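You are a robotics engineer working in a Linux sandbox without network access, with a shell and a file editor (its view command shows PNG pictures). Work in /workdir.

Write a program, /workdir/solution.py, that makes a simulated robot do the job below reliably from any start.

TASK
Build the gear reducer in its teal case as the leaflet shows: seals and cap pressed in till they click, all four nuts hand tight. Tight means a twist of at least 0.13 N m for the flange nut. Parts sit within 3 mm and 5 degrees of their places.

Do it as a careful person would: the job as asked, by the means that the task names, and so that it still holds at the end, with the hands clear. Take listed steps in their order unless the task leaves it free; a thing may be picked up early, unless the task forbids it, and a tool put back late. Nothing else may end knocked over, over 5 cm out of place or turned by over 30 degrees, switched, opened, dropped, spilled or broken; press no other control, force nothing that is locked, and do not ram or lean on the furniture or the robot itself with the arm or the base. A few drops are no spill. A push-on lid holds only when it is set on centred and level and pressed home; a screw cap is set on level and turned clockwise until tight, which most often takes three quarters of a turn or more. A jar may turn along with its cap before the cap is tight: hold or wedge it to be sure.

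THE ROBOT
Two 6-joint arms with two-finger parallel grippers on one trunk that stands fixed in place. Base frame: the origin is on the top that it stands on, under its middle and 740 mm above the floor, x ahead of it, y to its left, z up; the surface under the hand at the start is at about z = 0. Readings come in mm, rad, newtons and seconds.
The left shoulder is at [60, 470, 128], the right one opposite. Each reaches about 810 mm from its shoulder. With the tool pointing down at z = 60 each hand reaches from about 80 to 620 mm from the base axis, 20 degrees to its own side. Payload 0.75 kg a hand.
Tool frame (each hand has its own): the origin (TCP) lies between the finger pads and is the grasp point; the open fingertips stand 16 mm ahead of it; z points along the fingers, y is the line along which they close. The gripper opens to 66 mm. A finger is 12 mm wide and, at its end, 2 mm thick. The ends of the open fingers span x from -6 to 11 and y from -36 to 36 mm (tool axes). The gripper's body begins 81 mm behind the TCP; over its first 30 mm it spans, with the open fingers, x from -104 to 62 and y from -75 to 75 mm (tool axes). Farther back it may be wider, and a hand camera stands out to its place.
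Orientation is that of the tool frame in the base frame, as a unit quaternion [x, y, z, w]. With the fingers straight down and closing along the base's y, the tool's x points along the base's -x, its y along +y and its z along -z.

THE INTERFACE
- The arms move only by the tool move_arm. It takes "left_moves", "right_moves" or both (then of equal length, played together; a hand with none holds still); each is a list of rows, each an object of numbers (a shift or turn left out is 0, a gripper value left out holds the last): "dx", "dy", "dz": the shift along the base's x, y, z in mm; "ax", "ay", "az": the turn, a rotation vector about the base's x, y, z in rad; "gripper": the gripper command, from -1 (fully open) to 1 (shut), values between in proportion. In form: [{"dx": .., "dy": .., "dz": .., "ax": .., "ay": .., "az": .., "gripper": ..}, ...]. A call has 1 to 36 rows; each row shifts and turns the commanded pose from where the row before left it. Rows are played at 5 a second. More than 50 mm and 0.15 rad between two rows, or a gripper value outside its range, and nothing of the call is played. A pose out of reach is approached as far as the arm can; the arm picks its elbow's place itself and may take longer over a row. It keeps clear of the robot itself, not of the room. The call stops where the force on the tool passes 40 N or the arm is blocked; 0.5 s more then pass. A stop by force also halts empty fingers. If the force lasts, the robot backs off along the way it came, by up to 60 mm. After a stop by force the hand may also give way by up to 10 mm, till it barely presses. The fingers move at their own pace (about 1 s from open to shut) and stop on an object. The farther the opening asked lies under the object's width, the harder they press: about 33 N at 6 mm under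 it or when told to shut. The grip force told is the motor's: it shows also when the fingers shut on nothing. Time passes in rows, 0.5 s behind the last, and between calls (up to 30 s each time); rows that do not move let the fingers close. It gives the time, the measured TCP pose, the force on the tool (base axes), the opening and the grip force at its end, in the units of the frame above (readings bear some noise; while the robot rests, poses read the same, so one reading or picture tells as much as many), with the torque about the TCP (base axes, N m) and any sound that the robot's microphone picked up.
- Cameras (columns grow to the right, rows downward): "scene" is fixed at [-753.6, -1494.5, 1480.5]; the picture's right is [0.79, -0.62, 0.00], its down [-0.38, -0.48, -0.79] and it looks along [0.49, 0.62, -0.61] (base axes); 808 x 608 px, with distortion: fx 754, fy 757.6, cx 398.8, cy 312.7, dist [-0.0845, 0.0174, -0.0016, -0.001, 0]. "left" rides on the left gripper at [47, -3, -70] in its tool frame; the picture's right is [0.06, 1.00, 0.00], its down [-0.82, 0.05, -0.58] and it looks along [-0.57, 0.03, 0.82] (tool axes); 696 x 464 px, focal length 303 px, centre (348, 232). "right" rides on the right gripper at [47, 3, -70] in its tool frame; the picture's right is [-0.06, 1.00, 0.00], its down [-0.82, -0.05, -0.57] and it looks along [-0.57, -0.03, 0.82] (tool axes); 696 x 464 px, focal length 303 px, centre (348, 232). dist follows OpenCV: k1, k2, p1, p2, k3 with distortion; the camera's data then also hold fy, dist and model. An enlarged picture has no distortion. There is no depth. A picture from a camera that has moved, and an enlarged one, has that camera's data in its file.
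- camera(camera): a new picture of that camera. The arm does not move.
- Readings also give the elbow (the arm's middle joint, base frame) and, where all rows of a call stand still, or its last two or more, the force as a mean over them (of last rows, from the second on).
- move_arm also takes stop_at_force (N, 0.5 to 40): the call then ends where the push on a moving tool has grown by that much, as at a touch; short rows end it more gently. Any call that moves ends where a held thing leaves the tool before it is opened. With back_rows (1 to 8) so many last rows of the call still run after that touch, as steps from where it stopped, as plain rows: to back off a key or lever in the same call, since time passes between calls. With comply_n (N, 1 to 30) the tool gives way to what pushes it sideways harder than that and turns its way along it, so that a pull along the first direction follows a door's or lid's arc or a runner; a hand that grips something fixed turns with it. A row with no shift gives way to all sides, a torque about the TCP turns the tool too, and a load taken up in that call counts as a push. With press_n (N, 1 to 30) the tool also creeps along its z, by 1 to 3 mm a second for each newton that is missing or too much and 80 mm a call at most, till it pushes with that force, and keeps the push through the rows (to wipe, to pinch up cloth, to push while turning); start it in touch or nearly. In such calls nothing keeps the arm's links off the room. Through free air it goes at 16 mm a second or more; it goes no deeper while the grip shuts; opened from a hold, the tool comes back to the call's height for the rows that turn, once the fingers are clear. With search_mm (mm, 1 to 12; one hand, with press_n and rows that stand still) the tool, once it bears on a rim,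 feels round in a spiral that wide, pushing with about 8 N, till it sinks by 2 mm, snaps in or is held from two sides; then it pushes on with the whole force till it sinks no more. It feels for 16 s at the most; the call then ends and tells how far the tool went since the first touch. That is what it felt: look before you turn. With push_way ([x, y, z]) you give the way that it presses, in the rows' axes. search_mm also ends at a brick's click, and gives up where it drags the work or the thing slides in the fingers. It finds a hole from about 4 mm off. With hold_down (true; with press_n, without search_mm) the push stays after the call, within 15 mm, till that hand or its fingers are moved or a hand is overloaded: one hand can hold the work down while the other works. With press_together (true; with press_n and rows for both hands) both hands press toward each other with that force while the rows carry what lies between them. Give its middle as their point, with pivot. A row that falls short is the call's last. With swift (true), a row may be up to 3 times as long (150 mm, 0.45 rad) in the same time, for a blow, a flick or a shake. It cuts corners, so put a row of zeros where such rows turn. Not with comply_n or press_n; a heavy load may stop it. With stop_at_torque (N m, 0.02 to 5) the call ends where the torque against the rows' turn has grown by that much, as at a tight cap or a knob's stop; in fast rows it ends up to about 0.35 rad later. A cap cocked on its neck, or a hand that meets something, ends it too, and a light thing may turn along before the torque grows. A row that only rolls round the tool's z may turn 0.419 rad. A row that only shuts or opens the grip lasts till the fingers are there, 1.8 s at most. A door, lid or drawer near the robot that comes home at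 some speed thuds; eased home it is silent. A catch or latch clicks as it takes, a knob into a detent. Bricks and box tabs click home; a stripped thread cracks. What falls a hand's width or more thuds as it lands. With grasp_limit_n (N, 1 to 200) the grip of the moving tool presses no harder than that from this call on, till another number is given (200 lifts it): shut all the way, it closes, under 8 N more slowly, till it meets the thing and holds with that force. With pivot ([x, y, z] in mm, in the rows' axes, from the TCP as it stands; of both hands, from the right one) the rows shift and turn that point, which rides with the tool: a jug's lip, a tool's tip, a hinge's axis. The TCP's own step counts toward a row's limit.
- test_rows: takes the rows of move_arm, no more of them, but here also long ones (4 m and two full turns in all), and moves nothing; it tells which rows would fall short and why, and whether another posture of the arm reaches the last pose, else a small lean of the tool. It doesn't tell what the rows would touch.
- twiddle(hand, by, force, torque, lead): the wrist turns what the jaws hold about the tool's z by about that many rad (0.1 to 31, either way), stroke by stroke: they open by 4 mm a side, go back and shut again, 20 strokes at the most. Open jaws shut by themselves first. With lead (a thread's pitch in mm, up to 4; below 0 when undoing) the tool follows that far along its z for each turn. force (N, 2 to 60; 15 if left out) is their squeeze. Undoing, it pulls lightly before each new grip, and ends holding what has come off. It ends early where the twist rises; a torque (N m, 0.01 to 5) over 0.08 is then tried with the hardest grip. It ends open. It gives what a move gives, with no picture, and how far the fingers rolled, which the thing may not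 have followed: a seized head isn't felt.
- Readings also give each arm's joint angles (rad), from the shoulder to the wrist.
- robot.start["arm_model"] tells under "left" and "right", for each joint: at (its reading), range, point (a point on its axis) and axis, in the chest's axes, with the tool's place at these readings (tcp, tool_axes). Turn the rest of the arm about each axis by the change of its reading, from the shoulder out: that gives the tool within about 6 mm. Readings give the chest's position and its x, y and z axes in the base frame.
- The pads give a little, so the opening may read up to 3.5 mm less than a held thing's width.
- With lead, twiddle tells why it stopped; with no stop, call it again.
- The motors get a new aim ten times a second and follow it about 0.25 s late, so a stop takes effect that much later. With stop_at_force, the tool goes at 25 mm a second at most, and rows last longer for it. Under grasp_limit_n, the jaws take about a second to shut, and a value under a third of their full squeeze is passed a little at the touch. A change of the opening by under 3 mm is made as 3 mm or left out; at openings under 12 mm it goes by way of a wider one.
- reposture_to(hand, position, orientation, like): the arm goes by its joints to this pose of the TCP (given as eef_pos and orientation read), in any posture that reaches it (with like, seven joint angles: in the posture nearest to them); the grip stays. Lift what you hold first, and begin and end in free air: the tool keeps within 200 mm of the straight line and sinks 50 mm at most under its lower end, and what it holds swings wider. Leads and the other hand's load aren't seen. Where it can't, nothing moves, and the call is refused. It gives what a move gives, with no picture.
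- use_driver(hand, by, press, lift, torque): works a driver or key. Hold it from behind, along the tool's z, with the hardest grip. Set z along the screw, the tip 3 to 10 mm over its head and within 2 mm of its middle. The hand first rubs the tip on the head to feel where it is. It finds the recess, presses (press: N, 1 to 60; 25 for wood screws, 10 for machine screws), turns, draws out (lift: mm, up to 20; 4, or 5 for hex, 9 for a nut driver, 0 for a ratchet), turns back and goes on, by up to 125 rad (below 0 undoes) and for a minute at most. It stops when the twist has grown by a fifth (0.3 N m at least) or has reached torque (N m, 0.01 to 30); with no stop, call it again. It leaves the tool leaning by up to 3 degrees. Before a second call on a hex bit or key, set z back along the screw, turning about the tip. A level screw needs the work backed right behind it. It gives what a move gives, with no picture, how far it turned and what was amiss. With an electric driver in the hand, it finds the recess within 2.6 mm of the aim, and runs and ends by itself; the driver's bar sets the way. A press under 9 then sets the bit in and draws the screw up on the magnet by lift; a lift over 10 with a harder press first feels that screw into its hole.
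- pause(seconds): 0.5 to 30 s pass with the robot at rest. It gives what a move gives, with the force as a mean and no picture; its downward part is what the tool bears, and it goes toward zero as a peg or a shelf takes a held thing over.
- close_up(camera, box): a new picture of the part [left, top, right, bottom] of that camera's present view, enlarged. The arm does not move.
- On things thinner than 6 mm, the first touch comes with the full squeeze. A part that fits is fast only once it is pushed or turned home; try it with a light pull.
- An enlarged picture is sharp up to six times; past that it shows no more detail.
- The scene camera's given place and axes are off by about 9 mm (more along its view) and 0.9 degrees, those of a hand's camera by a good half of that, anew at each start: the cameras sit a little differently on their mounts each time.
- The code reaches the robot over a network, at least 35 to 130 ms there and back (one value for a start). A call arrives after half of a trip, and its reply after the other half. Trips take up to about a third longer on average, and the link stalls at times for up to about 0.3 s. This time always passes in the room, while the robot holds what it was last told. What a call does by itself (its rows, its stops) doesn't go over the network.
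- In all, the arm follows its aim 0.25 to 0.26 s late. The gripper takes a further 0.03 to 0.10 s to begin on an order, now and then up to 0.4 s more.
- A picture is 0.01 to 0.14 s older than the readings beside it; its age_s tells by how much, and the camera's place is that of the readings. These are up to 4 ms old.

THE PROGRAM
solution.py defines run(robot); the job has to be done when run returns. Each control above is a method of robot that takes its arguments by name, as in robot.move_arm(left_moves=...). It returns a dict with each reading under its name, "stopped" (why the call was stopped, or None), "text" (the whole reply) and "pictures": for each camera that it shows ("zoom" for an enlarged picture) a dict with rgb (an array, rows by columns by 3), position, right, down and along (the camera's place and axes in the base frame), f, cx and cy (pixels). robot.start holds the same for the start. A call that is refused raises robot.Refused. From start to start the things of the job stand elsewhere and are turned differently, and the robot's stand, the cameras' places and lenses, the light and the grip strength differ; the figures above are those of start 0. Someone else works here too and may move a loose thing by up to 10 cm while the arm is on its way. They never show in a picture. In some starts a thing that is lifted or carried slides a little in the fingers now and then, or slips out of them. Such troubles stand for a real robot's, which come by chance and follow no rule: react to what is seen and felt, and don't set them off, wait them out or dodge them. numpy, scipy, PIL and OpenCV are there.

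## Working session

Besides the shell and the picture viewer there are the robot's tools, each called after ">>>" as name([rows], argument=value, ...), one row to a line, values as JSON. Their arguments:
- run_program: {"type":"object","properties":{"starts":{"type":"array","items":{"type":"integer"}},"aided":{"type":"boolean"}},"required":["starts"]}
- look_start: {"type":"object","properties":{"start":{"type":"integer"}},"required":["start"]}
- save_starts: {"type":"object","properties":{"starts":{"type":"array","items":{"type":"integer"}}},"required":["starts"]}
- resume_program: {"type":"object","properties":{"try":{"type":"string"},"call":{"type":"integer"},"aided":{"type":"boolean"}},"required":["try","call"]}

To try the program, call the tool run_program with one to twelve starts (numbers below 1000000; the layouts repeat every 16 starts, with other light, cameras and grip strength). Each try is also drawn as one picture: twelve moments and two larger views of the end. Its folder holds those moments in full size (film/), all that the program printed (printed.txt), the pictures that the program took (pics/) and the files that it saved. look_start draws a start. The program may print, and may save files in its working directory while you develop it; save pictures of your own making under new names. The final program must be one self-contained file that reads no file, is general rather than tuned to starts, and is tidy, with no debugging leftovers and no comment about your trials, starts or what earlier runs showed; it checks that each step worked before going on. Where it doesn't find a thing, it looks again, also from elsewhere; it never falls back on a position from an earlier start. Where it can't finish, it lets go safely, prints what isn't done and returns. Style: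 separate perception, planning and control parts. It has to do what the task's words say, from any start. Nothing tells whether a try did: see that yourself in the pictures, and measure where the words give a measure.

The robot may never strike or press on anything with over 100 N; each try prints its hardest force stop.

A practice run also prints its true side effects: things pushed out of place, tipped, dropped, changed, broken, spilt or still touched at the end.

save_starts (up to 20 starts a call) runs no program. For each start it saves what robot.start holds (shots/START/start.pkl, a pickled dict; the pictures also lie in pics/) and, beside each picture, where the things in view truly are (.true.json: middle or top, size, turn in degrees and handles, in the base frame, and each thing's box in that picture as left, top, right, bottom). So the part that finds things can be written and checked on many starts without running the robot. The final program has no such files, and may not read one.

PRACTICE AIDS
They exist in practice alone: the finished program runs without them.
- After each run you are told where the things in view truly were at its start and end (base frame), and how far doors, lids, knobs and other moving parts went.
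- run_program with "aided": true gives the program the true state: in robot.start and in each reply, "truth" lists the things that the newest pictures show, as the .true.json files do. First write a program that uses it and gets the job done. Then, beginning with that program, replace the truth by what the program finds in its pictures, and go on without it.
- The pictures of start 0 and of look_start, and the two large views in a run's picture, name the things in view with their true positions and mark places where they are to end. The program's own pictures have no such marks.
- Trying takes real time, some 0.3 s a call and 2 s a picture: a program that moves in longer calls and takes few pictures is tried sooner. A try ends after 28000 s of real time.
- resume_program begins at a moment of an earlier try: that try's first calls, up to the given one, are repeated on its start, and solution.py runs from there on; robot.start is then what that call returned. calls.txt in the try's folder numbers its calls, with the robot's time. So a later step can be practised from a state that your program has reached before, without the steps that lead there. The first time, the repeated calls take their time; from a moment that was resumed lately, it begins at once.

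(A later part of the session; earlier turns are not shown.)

```bash
cd /workdir; wc -l src/* dev/*.py
```

```text
  120 src/a_geometry.py
  109 src/b_edges.py
   52 src/c_arm.py
   68 src/d_shapes.py
  171 src/d_zparts.py
  172 src/e_vision.py
   83 src/f_calibration.py
   64 src/g_scene.py
   51 src/h_plan.py
  149 src/k_hand.py
   84 src/l_cell.py
   15 dev/an_play.py
   12 dev/an_play2.py
    9 dev/an_settle.py
   98 dev/casefit.py
   30 dev/devtools.py
   14 dev/err1.py
   28 dev/err2.py
   49 dev/err4.py
   27 dev/exp_parts.py
   25 dev/exp_play.py
   18 dev/exp_settle.py
   30 dev/lib.py
   10 dev/mont.py
   25 dev/rect.py
   59 dev/refine.py
    5 dev/show.py
   10 dev/showlog.py
   26 dev/t_cal.py
   38 dev/t_case.py
   39 dev/t_finger.py
   16 dev/vis0.py
   33 dev/xlib.py
 1739 total
```

```bash
cd /workdir; cat src/a_geometry.py src/b_edges.py src/c_arm.py
```

```text
"""Builds the gear reducer with two soft arms and their hand cameras.

The file has four parts: geometry (frames and the shapes of the parts), perception (pictures to
poses), planning (grasps, reach and routes) and control (motions, skills and the leaflet's steps).
Lengths are in mm and angles in rad. Poses are 4 x 4 matrices.
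"""
from dataclasses import dataclass, field

import cv2
import numpy as np
from scipy.spatial.transform import Rotation

# ======================================================================================
# GEOMETRY: frames
# ======================================================================================

X, Y, Z = np.eye(3)
TOOL_DOWN = np.diag([-1.0, 1.0, -1.0])
rad = np.radians


def pose(position=(0, 0, 0), axes=np.eye(3)):
    matrix = np.eye(4)
    matrix[:3, :3], matrix[:3, 3] = axes, position
    return matrix


def turn(vector):
    return cv2.Rodrigues(np.asarray(vector, float))[0]


def turn_vector(axes):
    return Rotation.from_matrix(axes).as_rotvec()


def inverse(frame):
    return pose(-frame[:3, :3].T @ frame[:3, 3], frame[:3, :3].T)


def carry(frame, points):
    """Points given in a frame, expressed in its parent."""
    return np.asarray(points, float) @ frame[:3, :3].T + frame[:3, 3]


def nudged(frame, step):
    """A frame shifted by step[:3] and turned about its own origin by step[3:] (parent's axes)."""
    return pose(frame[:3, 3] + step[:3], turn(step[3:]) @ frame[:3, :3])


def difference(goal, frame):
    """The step that nudges a frame onto the goal."""
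    return np.r_[goal[:3, 3] - frame[:3, 3], turn_vector(goal[:3, :3] @ frame[:3, :3].T)]


def shifted(frame, shift):
    return pose(frame[:3, 3] + shift, frame[:3, :3])


def raised(frame, height):
    return shifted(frame, height * Z)


def spun(frame, angle):
    """A frame turned about its own z."""
    return frame @ pose(axes=turn(angle * Z))


def length(vector):
    return float(np.linalg.norm(vector))


def unit(vectors):
    vectors = np.asarray(vectors, float)
    return vectors / np.maximum(np.linalg.norm(vectors, axis=-1, keepdims=True), 1e-12)


def turn_between(a, b):
    """The shortest turn that takes direction a to direction b."""
    axis = np.cross(unit(a), unit(b))
    return turn(unit(axis) * np.arctan2(length(axis), unit(a) @ unit(b)))


def lean_of(frame):
    """The angle between a frame's z and the vertical."""
    return float(np.arccos(np.clip(frame[2, 2], -1, 1)))


def heading(vector):
    return float(np.arctan2(vector[1], vector[0]))


def radial(angle):
    angle = np.asarray(angle, float)
    return np.stack([np.cos(angle), np.sin(angle), 0 * angle], -1)


def wrap(angle, period=2 * np.pi):
    return (angle + period / 2) % period - period / 2


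def cross_matrix(v):
    return np.array([[0, -v[2], v[1]], [v[2], 0, -v[0]], [-v[1], v[0], 0]])


def spread(shift, tilt, lift=None, spin=None):
    """Covariance of a pose that is known to so many mm and degrees (sideways, upward; tilt, spin)."""
    lift, spin = shift if lift is None else lift, tilt if spin is None else spin
    return np.diag(np.r_[shift, shift, lift, rad([tilt, tilt, spin])] ** 2)


def moved_origin(arm):
    """Maps a step about one point to the same motion about a point that lies 'arm' away."""
    matrix = np.eye(6)
    matrix[:3, 3:] = -cross_matrix(arm)
    return matrix


class Trouble(Exception):
    """A step did not work as it should."""


# ======================================================================================
# GEOMETRY: outlines
# ======================================================================================

# How the colour changes when an edge is crossed outward, as weights on log brightness,
# log red/green and log green/blue. ANY stands for a change of any kind.
BRIGHTER, DARKER = (1.0, 0, 0), (-1.0, 0, 0)
REDDER, LESS_RED = (0, 1.0, 0), (0, -1.0, 0)
WARMER, LESS_YELLOW = (0, 0.8, 1.2), (0, 0, -1.0)
LESS_GREEN = (0, 1.2, -0.7)
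ANY = (0, 0, 0)


@dataclass
class Outline:
    """Edge points of a shape with the edge's direction, the way across it and the colour change."""
    points: np.ndarray
    along: np.ndarray
    across: np.ndarray
    cue: np.ndarray

    def __getitem__(self, keep):
        return Outline(self.points[keep], self.along[keep], self.across[keep], self.cue[keep])

    def __len__(self):
        return len(self.points)

    def placed(self, frame):
        axes = frame[:3, :3].T
        return Outline(carry(frame, self.points), self.along @ axes, self.across @ axes, self.cue)

    def facing(self, eye, least=0.0):
        """The points whose outward side is turned to the eye."""
        return self[(unit(eye - self.points) * self.across).sum(1) > least]

    def averted(self, eye, least=0.0):
        return self[(unit(eye - self.points) * self.across).sum(1) < -least]

    @staticmethod
    def join(pieces):
        return Outline(*(np.vstack([getattr(piece, name) for piece in pieces])
                         for name in ("points", "along", "across", "cue")))


def arc(radius, z, cue, count=40, centre=(0, 0), span=(0, 2 * np.pi)):
    outward = radial(span[0] + (np.arange(count) + 0.5) / count * (span[1] - span[0]))
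    return Outline(np.r_[centre, z] + radius * outward, np.cross(Z, outward), outward, np.tile(cue, (count, 1)))


def segment(start, end, across, cue, count):
    start, end = np.asarray(start, float), np.asarray(end, float)
    points = start + ((np.arange(count) + 0.5) / count)[:, None] * (end - start)
    return Outline(points, *(np.tile(row, (count, 1)).astype(float) for row in (unit(end - start), across, cue)))


def flanks(radius, low, high, eye, cue, count, centre=(0, 0)):
    """The two lines that bound an upright cylinder as the eye sees it."""
    towards = eye[:2] - centre
    half = np.arccos(min(1.0, radius / length(towards)))
    lines = []
    for outward in radial(heading(towards) + np.array([half, -half])):
        foot = np.r_[centre, 0] + radius * outward
        lines.append(segment(foot + low * Z, foot + high * Z, outward, cue, count))
    return Outline.join(lines)[np.full(2 * count, half > 0.3)]


@dataclass
class Oval:
    """The hull of two circles on the y axis."""
    y_large: float
    r_large: float
    y_small: float
    r_small: float

    @property
    def taper(self):
        return np.arcsin((self.r_large - self.r_small) / (self.y_small - self.y_large))

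    def grown(self, by):
        return Oval(self.y_large, self.r_large + by, self.y_small, self.r_small + by)

    def distance(self, points):
        """Signed distance from the oval, seen from above."""
        x, y = abs(points[..., 0]), points[..., 1]
        nearest = np.clip(y - x * np.tan(self.taper), self.y_large, self.y_small)
        return np.hypot(x, y - nearest) - self.r_large + (nearest - self.y_large) * np.sin(self.taper)

    def outline(self, z, cue, count=24):
        taper = self.taper
        pieces = [arc(self.r_large, z, cue, 2 * count, (0, self.y_large), (np.pi - taper, 2 * np.pi + taper)),
                  arc(self.r_small, z, cue, 3 * count // 2, (0, self.y_small), (taper, np.pi - taper))]
        for outward in radial([taper, np.pi - taper]):
            pieces.append(segment([0, self.y_large, z] + self.r_large * outward,
                                  [0, self.y_small, z] + self.r_small * outward, outward, cue, count))
        return Outline.join(pieces)


def from_block(across, along):
    """The signed distance from a prism, given those from its side and from its ends."""
    return np.hypot(np.maximum(across, 0), np.maximum(along, 0)) + np.minimum(np.maximum(across, along), 0)


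SIGHT_STEPS = np.cumsum(1.5 * 1.07 ** np.arange(27))


def in_sight(points, eye, solid):
    """Whether the lines from points to the eye miss a solid, given as a test on points."""
    return ~solid(points[:, None] + SIGHT_STEPS[:, None] * unit(eye - points)[:, None]).any(1)

# ======================================================================================
# GEOMETRY: the arm
# ======================================================================================

JOINTS = [0, 1, 3, 4, 5, 6]


class Kinematics:
    """An arm's joints: waist, shoulder, elbow, forearm roll, wrist pitch and wrist roll."""

    def __init__(self, model, chest):
        points, angles = np.array(model["point"]) + chest, model["at"]
        self.shoulder, elbow, wrist = points[1], points[3], points[5]
        upper = elbow - self.shoulder
        self.upper, self.fore, self.hand = length(upper), length(wrist - elbow), length(model["tcp"] + chest - wrist)
        self.crook = np.arctan2(upper @ radial(heading(wrist - self.shoulder)), upper[2]) - angles[1]
        self.low, self.high = np.array(model["range"])[JOINTS].T

    def chain(self, q):
        """The tool's pose, each joint's axis and a point on each axis."""
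        waist = turn(q[0] * Z)
        forearm = waist @ turn((q[1] + q[2]) * Y)
        rolled = forearm @ turn(q[3] * Z)
        tool = rolled @ turn(q[4] * Y) @ turn(q[5] * Z)
        elbow = self.shoulder + self.upper * waist @ [np.sin(q[1] + self.crook), 0, np.cos(q[1] + self.crook)]
        wrist = elbow + self.fore * forearm[:, 2]
        axes = np.array([Z, waist[:, 1], waist[:, 1], forearm[:, 2], rolled[:, 1], tool[:, 2]])
        points = np.array([self.shoulder, self.shoulder, elbow, wrist, wrist, wrist])
        return pose(wrist + self.hand * tool[:, 2], tool), axes, points

    def tool(self, q):
        return self.chain(q)[0]

    def jacobian(self, q):
        tool, axes, points = self.chain(q)
        return np.c_[np.cross(axes, tool[:3, 3] - points), axes].T

    def stretch(self, tool):
        """How much of the arm's length a pose leaves unused."""
        return self.upper + self.fore - length(tool[:3, 3] - self.hand * tool[:3, 2] - self.shoulder)

    def solve(self, tool):
        """Joint angles for a pose, elbow up. A pose too far away gives the arm at full stretch."""
        way = tool[:3, 3] - self.hand * tool[:3, 2] - self.shoulder
        span = min(length(way), self.upper + self.fore - 0.01)
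        slope = np.arctan2(np.hypot(way[0], way[1]), way[2])
        upper = slope - np.arccos((span ** 2 + self.upper ** 2 - self.fore ** 2) / (2 * span * self.upper))
        fore = slope + np.arccos((span ** 2 + self.fore ** 2 - self.upper ** 2) / (2 * span * self.fore))
        rest = (turn(heading(way) * Z) @ turn(fore * Y)).T @ tool[:3, :3]
        return np.array([heading(way), upper - self.crook, fore - upper + self.crook, heading(rest[:, 2]),
                         np.arccos(np.clip(rest[2, 2], -1, 1)), np.arctan2(rest[2, 1], -rest[2, 0])])
```

```bash
cd /workdir; cat src/d_shapes.py src/d_zparts.py
```

```text
# ======================================================================================
# GEOMETRY: the case and the hand
# ======================================================================================

# The case's frame lies on the table under the layshaft, with y towards the input shaft.
OUTPUT, LAY, INPUT = -58.0, 0.0, 48.0
PLATE_TOP, FLOOR, RIM, STUD_TOP = 8.07, 23.87, 67.2, 103.0
PLATE = np.array([[-83.4, -134.3, 0], [83.4, -134.3, 0], [83.4, 108, 0], [-83.4, 108, 0]])
INSIDE, OUTSIDE = Oval(-57.73, 51.36, 47.77, 37.08), Oval(-57.73, 57.72, 47.77, 44.4)
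STUDS = np.array([[-63.65, -57.57], [63.65, -57.57], [-51, 44.06], [51, 44.06]])
POCKETS = {OUTPUT: 24.37, LAY: 18.12, INPUT: 18.12}


def from_studs(points):
    return np.linalg.norm(points[..., None, :2] - STUDS, axis=-1).min(-1)


def in_case_wall(points):
    studs = from_studs(points)
    wall = (INSIDE.distance(points) > 0) & (OUTSIDE.distance(points) < 0) | (studs < 11)
    return wall & (points[..., 2] < RIM - 0.5) | (studs < 5) & (points[..., 2] < STUD_TOP)


def plate_outline(eye):
    pieces = []
    for start, end in zip(PLATE, np.roll(PLATE, -1, 0)):
        outward, count = np.cross(unit(end - start), Z), int(length(end - start) / 6)
        pieces += [segment(start + PLATE_TOP * Z, end + PLATE_TOP * Z, outward, WARMER, count),
                   segment(start, end, outward, BRIGHTER, count // 2).facing(eye, 0.25)]
    return Outline.join(pieces)


def rim_outline():
    outside = OUTSIDE.outline(RIM, LESS_RED)
    pieces = [INSIDE.outline(RIM, REDDER), outside[from_studs(outside.points) > 18]]
    for stud in STUDS:
        outward = 0 if stud[0] > 0 else np.pi
        pieces.append(arc(11.12, RIM, LESS_RED, 8, stud, (outward - 1.4, outward + 1.4)))
    return Outline.join(pieces)


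def empty_case(eye):
    pockets = [arc(radius, FLOOR, REDDER, 36, (0, y)) for y, radius in POCKETS.items()]
    outline = Outline.join(pockets + [rim_outline(), plate_outline(eye)])
    return outline[in_sight(outline.points, eye, in_case_wall)]


# A finger in the tool's frame, with y counted from its pad: the corners of its tip and of its root.
TIP = 16.0
FINGER = np.array([[8.3, 0, TIP], [-1.7, 0, TIP], [8.3, 1.57, TIP], [-15.7, 3.94, -20], [13.6, 22.3, -20]])


def finger_outline(opening):
    pieces = []
    for side in (1, -1):
        near, far, back, far_root, near_root = (FINGER + opening / 2 * Y) * (1, side, 1)
        pieces += [segment(near, far, -side * Y, BRIGHTER, 14),
                   segment(far + 0.05 * (far_root - far), far_root, -side * Y, BRIGHTER, 20),
                   segment(back + 0.03 * (near_root - back), back + 0.6 * (near_root - back), X + Z, BRIGHTER, 20),
                   segment(near + 0.5 * side * Y, near + 1.3 * side * Y, X + Z, BRIGHTER, 3)]
    return Outline.join(pieces)


def finger_hulls(opening):
    """Corners of the two fingers as far back as the camera sees them."""
    corners = np.vstack([FINGER, [[-1.7, 1.6, TIP], [11, 0, -45], [17, 40, -50], [-24, 4, -45], [-26, 42, -50]]])
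    return [(corners + opening / 2 * Y) * (1, side, 1) for side in (1, -1)]

# ======================================================================================
# GEOMETRY: the parts
# ======================================================================================


@dataclass
class Tube:
    """An upright piece of a part. A drawn tube's flanks belong to the part's outline."""
    inner: float
    outer: float
    low: float
    high: float
    centre: tuple = (0.0, 0.0)
    drawn: bool = True

    def distance(self, points):
        radius = np.hypot(points[..., 0] - self.centre[0], points[..., 1] - self.centre[1])
        across = np.maximum(radius - self.outer, self.inner - radius if self.inner else -np.inf)
        return from_block(across, np.maximum(points[..., 2] - self.high, self.low - points[..., 2]))


@dataclass
class Grip:
    """Where the pads close on a part: between two heights, on something of this width."""
    width: float
    low: float
    high: float
    aside: float = 0.0          # how far the pads' middle lies off the centre, along their line
    centre: tuple = (0.0, 0.0)
    facings: tuple = ()         # in the part's frame; any will do if none is given
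    room: float = 7.0           # the gap on each side before the fingers close
    force: float = 200.0


@dataclass(eq=False)
class Part:
    """A kind of part. Its frame lies in its underside, on its axis."""
    name: str
    tubes: list
    edges: list
    grips: list
    swatches: list              # (colour, inner radius, outer radius, height, centre) as seen from above
    fold: int = 0               # how often its outline repeats in a turn; 0 if it is round
    tumbles: tuple = ()         # the angles at which it lies when it has fallen over

    def __post_init__(self):
        self.outline = Outline.join(self.edges)
        self.height = max(tube.high for tube in self.tubes)
        self.hull = np.vstack([arc(tube.outer, z, ANY, 24, tube.centre).points
                               for tube in self.tubes for z in (tube.low, tube.high)])
        self.radius = float(np.hypot(*self.hull[:, :2].T).max())

    def distance(self, points):
        return np.min([tube.distance(points) for tube in self.tubes], axis=0)

    def __call__(self, eye):
        """The part's edges that an eye can see."""
        sides = [flanks(tube.outer, tube.low + 1, tube.high - 1, eye, ANY, int(tube.high - tube.low) // 2, tube.centre)
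                 for tube in self.tubes if tube.drawn and tube.high - tube.low > 5]
        outline = Outline.join([self.outline] + sides)
        return outline[in_sight(outline.points, eye, lambda points: self.distance(points) < -0.4)]


def teeth(count, root, tip, z, cue=ANY):
    """The tooth flanks on a gear's face."""
    pieces = []
    for angle in np.arange(count) * 2 * np.pi / count:
        for side in (1, -1):
            pieces.append(segment([root + 0.8, 1.3 * side, z], [tip - 0.5, 0.65 * side, z], side * Y, cue, 2)
                          .placed(pose(axes=turn(angle * Z))))
    return Outline.join(pieces)


def hexagon(across, z):
    sides = [segment([across / 2, -across * 0.25, z], [across / 2, across * 0.25, z], X, ANY, 6)]
    return Outline.join([sides[0].placed(pose(axes=turn(k * np.pi / 3 * Z))) for k in range(6)])


def bearing(name, bore, outer, height):
    inner_ring, outer_ring = bore + 2.55, outer - 2.45
    return Part(name, [Tube(bore, outer, 0, height, drawn=False)],
                [arc(inner_ring, height - 0.1, REDDER), arc(outer_ring, height - 0.1, LESS_RED, 60),
                 arc(outer, height - 1, ANY, 30), arc(bore, height - 1, ANY, 20)],
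                [Grip(2 * outer, height - 6, height)],
                [("red", inner_ring + 0.7, outer_ring - 0.7, height), ("not red", 0, bore + 0.5, height),
                 ("not red", outer, outer + 4, height), ("table", outer + 4, outer + 9, 0)])


def seal(name, bore, outer):
    return Part(name, [Tube(bore, outer, 0, 8)],
                [arc(outer, 7, ANY, 60), arc(outer, 0.8, ANY, 60), arc(bore, 7, ANY, 30), arc(bore, 0.8, ANY, 30)],
                [Grip(2 * outer, 3, 8)],
                [("black", bore + 1.5, outer - 1.5, 8), ("not black", 0, bore - 3, 4), ("table", outer + 4, outer + 9, 0)])


SMALL_BEARING = bearing("small bearing", 7.55, 17.5, 11)
SMALL_BEARING.grips.append(Grip(11.9, 5, 11, aside=11.55, room=2.5))
SMALL_BEARING.grips.append(Grip(11.9, 5, 11, aside=-11.55, room=2.5))
LARGE_BEARING = bearing("large bearing", 12.55, 23.5, 12)
SMALL_SEAL, LARGE_SEAL = seal("small seal", 7.4, 19), seal("large seal", 12.4, 25)

CAP = Part("cap", [Tube(0, 19, 0, 8)], [arc(19, 7, ANY, 60), arc(19, 0.6, LESS_YELLOW, 60)], [Grip(38, 3, 8)],
           [("yellow", 0, 17.5, 8), ("not yellow", 23, 28, 4)])

SLEEVE = Part("sleeve", [Tube(12.7, 16.1, 0, 16.5, drawn=False)],
              [arc(16.1, 15.7, ANY, 60), arc(12.7, 15.7, ANY, 50), arc(16.1, 0.5, ANY, 30)], [Grip(32.2, 6, 16.5)],
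              [("dim", 13.2, 15.8, 16), ("not black", 0, 6, 8), ("table", 22, 27, 0)])

NUT = Part("nut", [Tube(5.2, 10.4, 0, 2.5), Tube(5.2, 8.5, 2.5, 12, drawn=False)],
           [hexagon(16.6, 11.6), arc(5.6, 11.6, BRIGHTER, 30), arc(10.4, 1.8, ANY, 40)],
           [Grip(17, 4, 12, facings=tuple(np.pi / 6 + np.arange(6) * np.pi / 3))],
           [("grey", 5.8, 8.6, 12), ("dim", 0, 3.8, 12), ("table", 15, 20, 0)], fold=6)

KEY_TOP = 34.0
HOLLOW_SHAFT = Part("hollow shaft", [Tube(8, 12.25, 14, 88), Tube(8, 15.5, 11.5, 14), Tube(8, 12.25, 0, 11.5)],
                    [arc(8, 86.8, BRIGHTER, 40), arc(12.25, 86.7, ANY, 50), arc(15.5, 13.4, ANY, 50), arc(12.25, 1, ANY, 30)],
                    [Grip(24.5, 68, 88)],
                    [("grey", 8.8, 11.8, 88), ("dim", 0, 6.5, 88), ("table", 24, 30, 0)], tumbles=(rad(92.5),))

PINION = Part("input pinion",
              [Tube(0, 7.25, 57.5, 104), Tube(0, 10, 48, 57.5), Tube(0, 11.5, 30, 48, drawn=False),
               Tube(0, 10, 10.5, 30), Tube(0, 7.25, 0, 10.5), Tube(14.5, 15.8, 30, 48)],
              [arc(7.25, 102.8, ANY, 30), arc(10, 56.7, ANY, 30), arc(10, 48, ANY, 20), arc(10, 11.2, ANY, 20),
               arc(7.25, 1, ANY, 20), teeth(14, 11.5, 16, 48)],
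              [Grip(14.5, 82, 104)],
              [("grey", 0, 6, 104), ("foreign", 9, 15, 46), ("table", 26, 32, 0)], fold=14, tumbles=(rad(98), rad(73)))

LAYSHAFT = Part("layshaft",
                [Tube(0, 7.25, 57.5, 68), Tube(0, 10, 46, 57.5), Tube(0, 33, 34, 46, drawn=False), Tube(0, 15, 13, 34),
                 Tube(0, 10, 10.5, 13), Tube(0, 7.25, 0, 10.5), Tube(35, 35.8, 34, 46)],
                [arc(7.25, 66.8, ANY, 24), arc(10, 56.7, ANY, 24), arc(27, 46, BRIGHTER, 60), arc(13, 46, ANY, 30),
                 arc(7.25, 1, ANY, 20), teeth(34, 31.3, 35.8, 46)],
                [Grip(20, 47.5, 57.5)],
                [("grey", 14, 30, 46), ("table", 46, 52, 10)], fold=34, tumbles=(rad(50), rad(128)))

KEYWAY = [segment([13, 4 * side, 26], [16, 4 * side, 26], side * Y, BRIGHTER, 6) for side in (1, -1)]
KEYWAY.append(segment([16.2, -3.5, 26], [16.2, 3.5, 26], X, BRIGHTER, 10))
WHEEL = Part("wheel", [Tube(12.6, 19.2, 0, 26, drawn=False), Tube(12.6, 45.5, 0, 11, drawn=False), Tube(36.5, 45.5, 0, 14)],
             [arc(13.1, 26, BRIGHTER, 40, span=(0.4, 2 * np.pi - 0.4)), arc(18.8, 26, DARKER, 50), arc(36.6, 14, BRIGHTER, 80),
              teeth(44, 41.3, 45.5, 14)] + KEYWAY,
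             [Grip(38.4, 14.5, 26)],
             [("bronze", 21, 40, 14), ("dim", 0, 8, 26), ("not bronze", 51, 57, 7)], fold=1)

BOSSES = {OUTPUT: (17.0, 25.3, 28.7), LAY: (11.5, 19.3, 22.8), INPUT: (11.5, 19.3, 22.8)}
EAR_TOP, BOSS_TOP = 16.5, 23.0
PLAIN_SIDE = OUTSIDE.outline(0, ANY)
PLAIN_SIDE = PLAIN_SIDE[from_studs(PLAIN_SIDE.points) > 17]
COVER = Part("cover",
             [Tube(inner, outer, 4, BOSS_TOP, (0, y), drawn=False) for y, (_, inner, outer) in BOSSES.items()]
             + [Tube(5.5, 11, 0, EAR_TOP, tuple(stud), drawn=False) for stud in STUDS]
             + [Tube(BOSSES[y][0], radius, 0, 4, (0, y)) for y, radius in ((OUTPUT, 57.5), (LAY, 50), (INPUT, 44))],
             [arc(radius, BOSS_TOP, cue, 36, (0, y)) for y, (_, inner, outer) in BOSSES.items()
              for radius, cue in ((inner, BRIGHTER), (outer, DARKER))]
             + [arc(radius, EAR_TOP, cue, 16, stud) for stud in STUDS for radius, cue in ((5.5, BRIGHTER), (10.8, ANY))]
             + [PLAIN_SIDE.placed(pose(3.8 * Z))],
             [Grip(45.6, 8, 23, facings=(np.pi / 2, -np.pi / 2), room=6)],
             [("teal", 30, 52, 4, (0, OUTPUT)), ("teal", 24, 40, 4, (0, INPUT))]
             + [("teal", 6, 10, 16, tuple(stud)) for stud in STUDS]
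             + [("not teal", 0, 10, 4, centre) for centre in ((0, -132), (0, 108), (68, -8), (-68, -8))], fold=1)

MORE_GREEN = tuple(-np.array(LESS_GREEN))
GASKET = Part("gasket",
              [Tube(5.6, 11.3, 0, 2, tuple(stud)) for stud in STUDS]
              + [Tube(INSIDE.r_large, OUTSIDE.r_large, 0, 2, (0, OUTPUT)), Tube(INSIDE.r_small, OUTSIDE.r_small, 0, 2, (0, INPUT))],
              [OUTSIDE.outline(1, LESS_GREEN)[from_studs(OUTSIDE.outline(1, ANY).points) > 17], INSIDE.outline(1, MORE_GREEN)]
              + [arc(5.6, 1, MORE_GREEN, 16, stud) for stud in STUDS],
              [Grip(7, -2.5, 2, centre=(side * 45.0, 14.0), room=8, force=20,
                    facings=(side * OUTSIDE.taper + np.pi / 2, side * OUTSIDE.taper - np.pi / 2)) for side in (1, -1)],
              [("green", 0, 3, 2, tuple(point)) for point in OUTSIDE.grown(-3.3).outline(0, ANY, 6).points[:, :2]]
              + [("green", 6, 10, 2, tuple(stud)) for stud in STUDS] + [("not green", 0, 30, 2)], fold=1)
```

```bash
cd /workdir; cat src/e_vision.py src/f_calibration.py
```

```text
# ======================================================================================
# PERCEPTION: pictures and edge fitting
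# ======================================================================================


class View:
    """A picture with its camera. 'read' is the camera's pose as read, 'pose' the best estimate."""

    def __init__(self, picture, side=None, tool_read=None, opening=None):
        self.side, self.tool_read, self.tool, self.opening = side, tool_read, tool_read, opening
        self.rgb = picture["rgb"]
        self.f, self.centre = picture["f"], np.array([picture["cx"], picture["cy"]], float)
        axes = np.array([picture["right"], picture["down"], picture["along"]], float).T
        self.read = pose(picture["position"], Rotation.from_matrix(axes).as_matrix())
        self.pose = self.read
        logs = np.log(cv2.GaussianBlur(self.rgb.astype(np.float32), (0, 0), 0.7) + 12)
        self.cues = logs @ np.float32([[1 / 3, 1, 0], [1 / 3, -1, 1], [1 / 3, 0, -1]])
        self.hidden = np.zeros(self.rgb.shape[:2], np.uint8)

    @property
    def eye(self):
        return self.pose[:3, 3]

    def depth(self, points):
        return (points - self.eye) @ self.pose[:3, 2]

    def project(self, points):
        local = (np.asarray(points, float) - self.eye) @ self.pose[:3, :3]
        return local[..., :2] / np.maximum(local[..., 2:], 1.0) * self.f + self.centre

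    def ray(self, pixels):
        flat = (np.asarray(pixels, float) - self.centre) / self.f
        return np.concatenate([flat, np.ones(flat.shape[:-1] + (1,))], -1) @ self.pose[:3, :3].T

    def on_level(self, pixels, z):
        rays = self.ray(pixels)
        return self.eye + rays * (z - self.eye[2]) / np.minimum(rays[..., 2:], -1e-3)

    def sample(self, pixels, image=None):
        pixels = np.asarray(pixels, np.float32)
        flat = pixels.reshape(-1, 2)
        padded = np.pad(flat, ((0, -len(flat) % 1024 + 1024), (0, 0))).reshape(-1, 1024, 2)
        image = self.cues if image is None else image
        values = cv2.remap(image, padded, None, cv2.INTER_LINEAR, borderMode=cv2.BORDER_REPLICATE)
        return values.reshape((-1,) + image.shape[2:])[:len(flat)].reshape(pixels.shape[:-1] + image.shape[2:])

    def shows(self, pixels, hidden=None):
        height, width = self.hidden.shape
        inside = ((pixels > 3) & (pixels < (width - 4, height - 4))).all(-1)
        return inside & (self.sample(pixels, self.hidden if hidden is None else hidden) == 0)

    def hide(self, points, margin=3):
        """Marks the hull of these points as covered by something near."""
        points = points[self.depth(points) > 5]
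        if len(points) > 2:
            hull = cv2.convexHull(np.clip(self.project(points), -20000, 20000).astype(np.int32))
            cv2.fillPoly(self.hidden, [hull], 255)
            cv2.polylines(self.hidden, [hull], True, 255, 2 * margin + 1)

    def normals(self, outline):
        """Pixels of an outline's points and the outward directions across it in the picture."""
        pixels = self.project(outline.points)
        along = unit(self.project(outline.points + 0.1 * outline.along) - pixels)
        normals = along[:, ::-1] * (1, -1)
        outward = self.project(outline.points + 0.1 * outline.across) - pixels
        return pixels, normals * np.where((outward * normals).sum(1) < 0, -1, 1)[:, None]


def edge_strength(change, cue):
    """How strongly colour changes look like the edges that their cues describe."""
    vague = ~cue.any(-1)
    size = np.sqrt(((change * np.float32([0.7, 1.5, 1.5])) ** 2).sum(-1))
    return np.where(vague, size, (change * cue).sum(-1))


def find_edges(view, outline, reach, faint):
    """Looks across an outline for its edges. Gives pixels, normals, offsets and which were found."""
    pixels, normals = view.normals(outline)
    pitch = max(0.5, reach / 14)
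    gap = max(1, int(round(1.0 / pitch)))
    offsets = np.arange(-np.ceil(reach / pitch) - gap, np.ceil(reach / pitch) + gap + 1) * pitch
    across = pixels[:, None] + offsets[None, :, None] * normals[:, None]
    sideways = normals[:, None, ::-1] * (1.2, -1.2)
    strips = sum(view.sample(across + k * sideways) for k in (-1, 0, 1)) / 3
    strength = edge_strength(strips[:, 2 * gap:] - strips[:, :-2 * gap], outline.cue[:, None])
    offsets = offsets[gap:-gap]
    peak = np.zeros(strength.shape, bool)
    peak[:, 1:-1] = (strength[:, 1:-1] >= strength[:, 2:]) & (strength[:, 1:-1] > strength[:, :-2])
    merit = np.sqrt(np.maximum(strength, 0)) * peak * (1 - 0.4 * (offsets / reach) ** 2)
    rows, best = np.arange(len(outline)), np.clip(merit.argmax(1), 1, len(offsets) - 2)
    before, at, after = (strength[rows, best + k] for k in (-1, 0, 1))
    fine = np.clip(0.5 * (before - after) / np.minimum(before - 2 * at + after, -1e-6), -1, 1)
    found = peak[rows, best] & (at > faint)
    return pixels, normals, offsets[best] + fine * pitch, found


@dataclass
class Fit:
    """A shape's pose in a picture, what the picture tells of it and how well the edges agree."""
    pose: np.ndarray
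    information: np.ndarray
    matched: int
    share: float

    def spread(self, prior):
        return np.linalg.inv(self.information + np.linalg.inv(prior))


def seen_outline(view, shape, frame):
    outline = shape(carry(inverse(frame), view.eye)).placed(frame)
    return outline[view.shows(view.project(outline.points)) & (view.depth(outline.points) > 10)]


def fit_shape(views, shape, guess, prior, reaches, start=None, faint=0.06):
    """Fits a shape (its outline as a function of the eye) to pictures. Reaches are in mm."""
    views = views if isinstance(views, list) else [views]
    frame, stiffness = guess if start is None else start, np.linalg.inv(prior)
    information, matched, total = np.zeros((6, 6)), 0, 0
    for reach in reaches:
        slopes, misses, grains, total = [], [], [], 0
        for view in views:
            outline = seen_outline(view, shape, frame)
            if len(outline) < 4:
                continue
            scale = view.f / np.median(view.depth(outline.points))
            window = max(2.0, reach * scale)
            pixels, normals, offsets, found = find_edges(view, outline, window, faint)
            points, flat = outline.points[found], (pixels[found] - view.centre) / view.f
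            gradient = np.c_[normals[found], -(normals[found] * flat).sum(1)] @ view.pose[:3, :3].T
            gradient *= view.f / view.depth(points)[:, None]
            slopes.append(np.c_[gradient, np.cross(points - frame[:3, 3], gradient)])
            misses.append(offsets[found])
            grains.append(np.tile([max(0.6, 0.12 * scale), window], (found.sum(), 1)))
            total += len(outline)
        if not total:
            return Fit(frame, np.zeros((6, 6)), 0, 0.0)
        slopes, misses, (grain, window) = np.vstack(slopes), np.concatenate(misses), np.vstack(grains).T
        pull, step = difference(guess, frame), np.zeros(6)
        for shrink in (0.7, 0.5, 0.35, 0.25, 0.2, 0.2):
            width = np.maximum(grain, window * shrink)
            weights = 1 / (1 + ((misses - slopes @ step) / width) ** 2) ** 2 / (2.5 * width) ** 2
            information = slopes.T @ (slopes * weights[:, None])
            step = np.linalg.solve(information + stiffness, slopes.T @ (weights * misses) + stiffness @ pull)
        matched = int((abs(misses - slopes @ step) < 1.6 * grain).sum())
        frame = nudged(frame, step)
    return Fit(frame, information, matched, matched / total)


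def edge_score(view, outline, pixels, normals, gap):
    """The mean edge strength along outlines drawn at these pixels (any leading axes)."""
    smooth = cv2.GaussianBlur(view.cues, (0, 0), 0.6 * gap)
    change = view.sample(pixels + gap * normals, smooth) - view.sample(pixels - gap * normals, smooth)
    return (np.clip(edge_strength(change, outline.cue), -0.3, 0.3) * view.shows(pixels)).mean(-1)


def best_shifts(view, shape, frame, reach, pitch, count=1):
    """Slides a shape sideways to the line of sight, and gives the poses at which its edges match best."""
    outline = seen_outline(view, shape, frame)
    if len(outline) < 8:
        return [frame]
    outline = outline[::max(1, len(outline) // 150)]
    depth = np.median(view.depth(outline.points))
    scale = view.f / depth
    pixels, normals = view.normals(outline)
    steps = np.arange(-reach, reach + 0.1, pitch) * scale
    grid = np.stack(np.meshgrid(steps, steps), -1)
    score = edge_score(view, outline, pixels + grid[:, :, None], normals, max(1.0, 0.8 * pitch * scale))
    score = np.where(score >= cv2.dilate(score.astype(np.float32), np.ones((5, 5))) - 1e-6, score, -1)
    order = np.argsort(-score.ravel())[:count]
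    return [shifted(frame, view.pose[:3, :2] @ shift / scale) for shift in grid.reshape(-1, 2)[order]]


# ======================================================================================
# PERCEPTION: calibration
# ======================================================================================


class Calibration:
    """One Gaussian over each arm's reading errors, its camera's mount and the case's pose.

    An arm has 27 numbers: six joint offsets, a shift and a turn of the tool, a shift that grows
    with the tool's place, and a shift and a turn of the camera on the tool.
    """
    ARM = np.r_[rad([0.8, 0.4, 0.4, 2.5, 1.8, 1.5]), [4.0] * 3, rad([0.3] * 3), [0.004] * 9, [5.0] * 3, rad([0.4] * 3)]
    CASE = np.r_[60.0, 60.0, 0.05, rad([0.02, 0.02, 20.0])]
    SPANS = {"left": slice(0, 27), "right": slice(27, 54)}
    MIDDLE = np.array([330.0, 0.0, 170.0])

    def __init__(self, arms):
        self.arms = arms
        self.scale = np.r_[self.ARM, self.ARM, self.CASE]
        self.state, self.covariance = np.zeros(60), np.diag(self.scale ** 2)
        self.rough_case = np.eye(4)

    def _numbers(self, side, state):
        return (self.state if state is None else state)[self.SPANS[side]]

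    def case(self, state=None):
        return nudged(self.rough_case, (self.state if state is None else state)[54:])

    def tool(self, side, read, state=None):
        """Where a tool truly is when it is read at this pose."""
        arm, numbers = self.arms[side], self._numbers(side, state)
        q = arm.solve(read)
        step = difference(arm.tool(q + numbers[:6]), arm.tool(q)) + numbers[6:12]
        step[:3] += numbers[12:21].reshape(3, 3) @ (read[:3, 3] - self.MIDDLE)
        return nudged(read, step)

    def reading_for(self, side, tool):
        """What the tool's pose will read when it truly is at this pose."""
        read = tool
        for _ in range(3):
            read = nudged(read, difference(tool, self.tool(side, read)))
        return read

    def mount(self, view, state=None):
        return nudged(inverse(view.tool_read) @ view.read, self._numbers(view.side, state)[21:])

    def camera(self, view, state=None):
        return self.tool(view.side, view.tool_read, state) @ self.mount(view, state)

    def place(self, view):
        """Gives a hand camera's view the best known poses, and marks what its fingers cover."""
        view.tool, view.pose = self.tool(view.side, view.tool_read), self.camera(view)
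        view.hidden[:] = 0
        for corners in finger_hulls(view.opening):
            view.hide(carry(view.tool, corners), int(view.f / 60))
        return view

    def learn_case(self, view, fit):
        assumed = view.pose
        return self._learn(lambda state: assumed @ inverse(self.camera(view, state)) @ self.case(state),
                           fit, spread(0.2, 0.06))

    def learn_fingers(self, view, fit):
        assumed = view.pose
        return self._learn(lambda state: assumed @ inverse(self.mount(view, state)), fit, spread(0.3, 0.1))

    def _learn(self, predict, fit, floor):
        """An iterated Kalman step. A fit that is far off the prediction is left out."""
        noise = fit.spread(spread(50, 20)) + floor
        state = self.state
        for _ in range(2):
            expected = predict(state)
            slopes = np.array([difference(predict(state + 0.01 * size * axis), expected) / (0.01 * size)
                               for size, axis in zip(self.scale, np.eye(60))]).T
            miss = difference(fit.pose, expected) + slopes @ (state - self.state)
            weight = np.linalg.inv(slopes @ self.covariance @ slopes.T + noise)
            gain = self.covariance @ slopes.T @ weight
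            state = self.state + gain @ miss
        if miss @ weight @ miss > 45:
            return False
        self.state, self.covariance = state, self.covariance - gain @ slopes @ self.covariance
        return True
```

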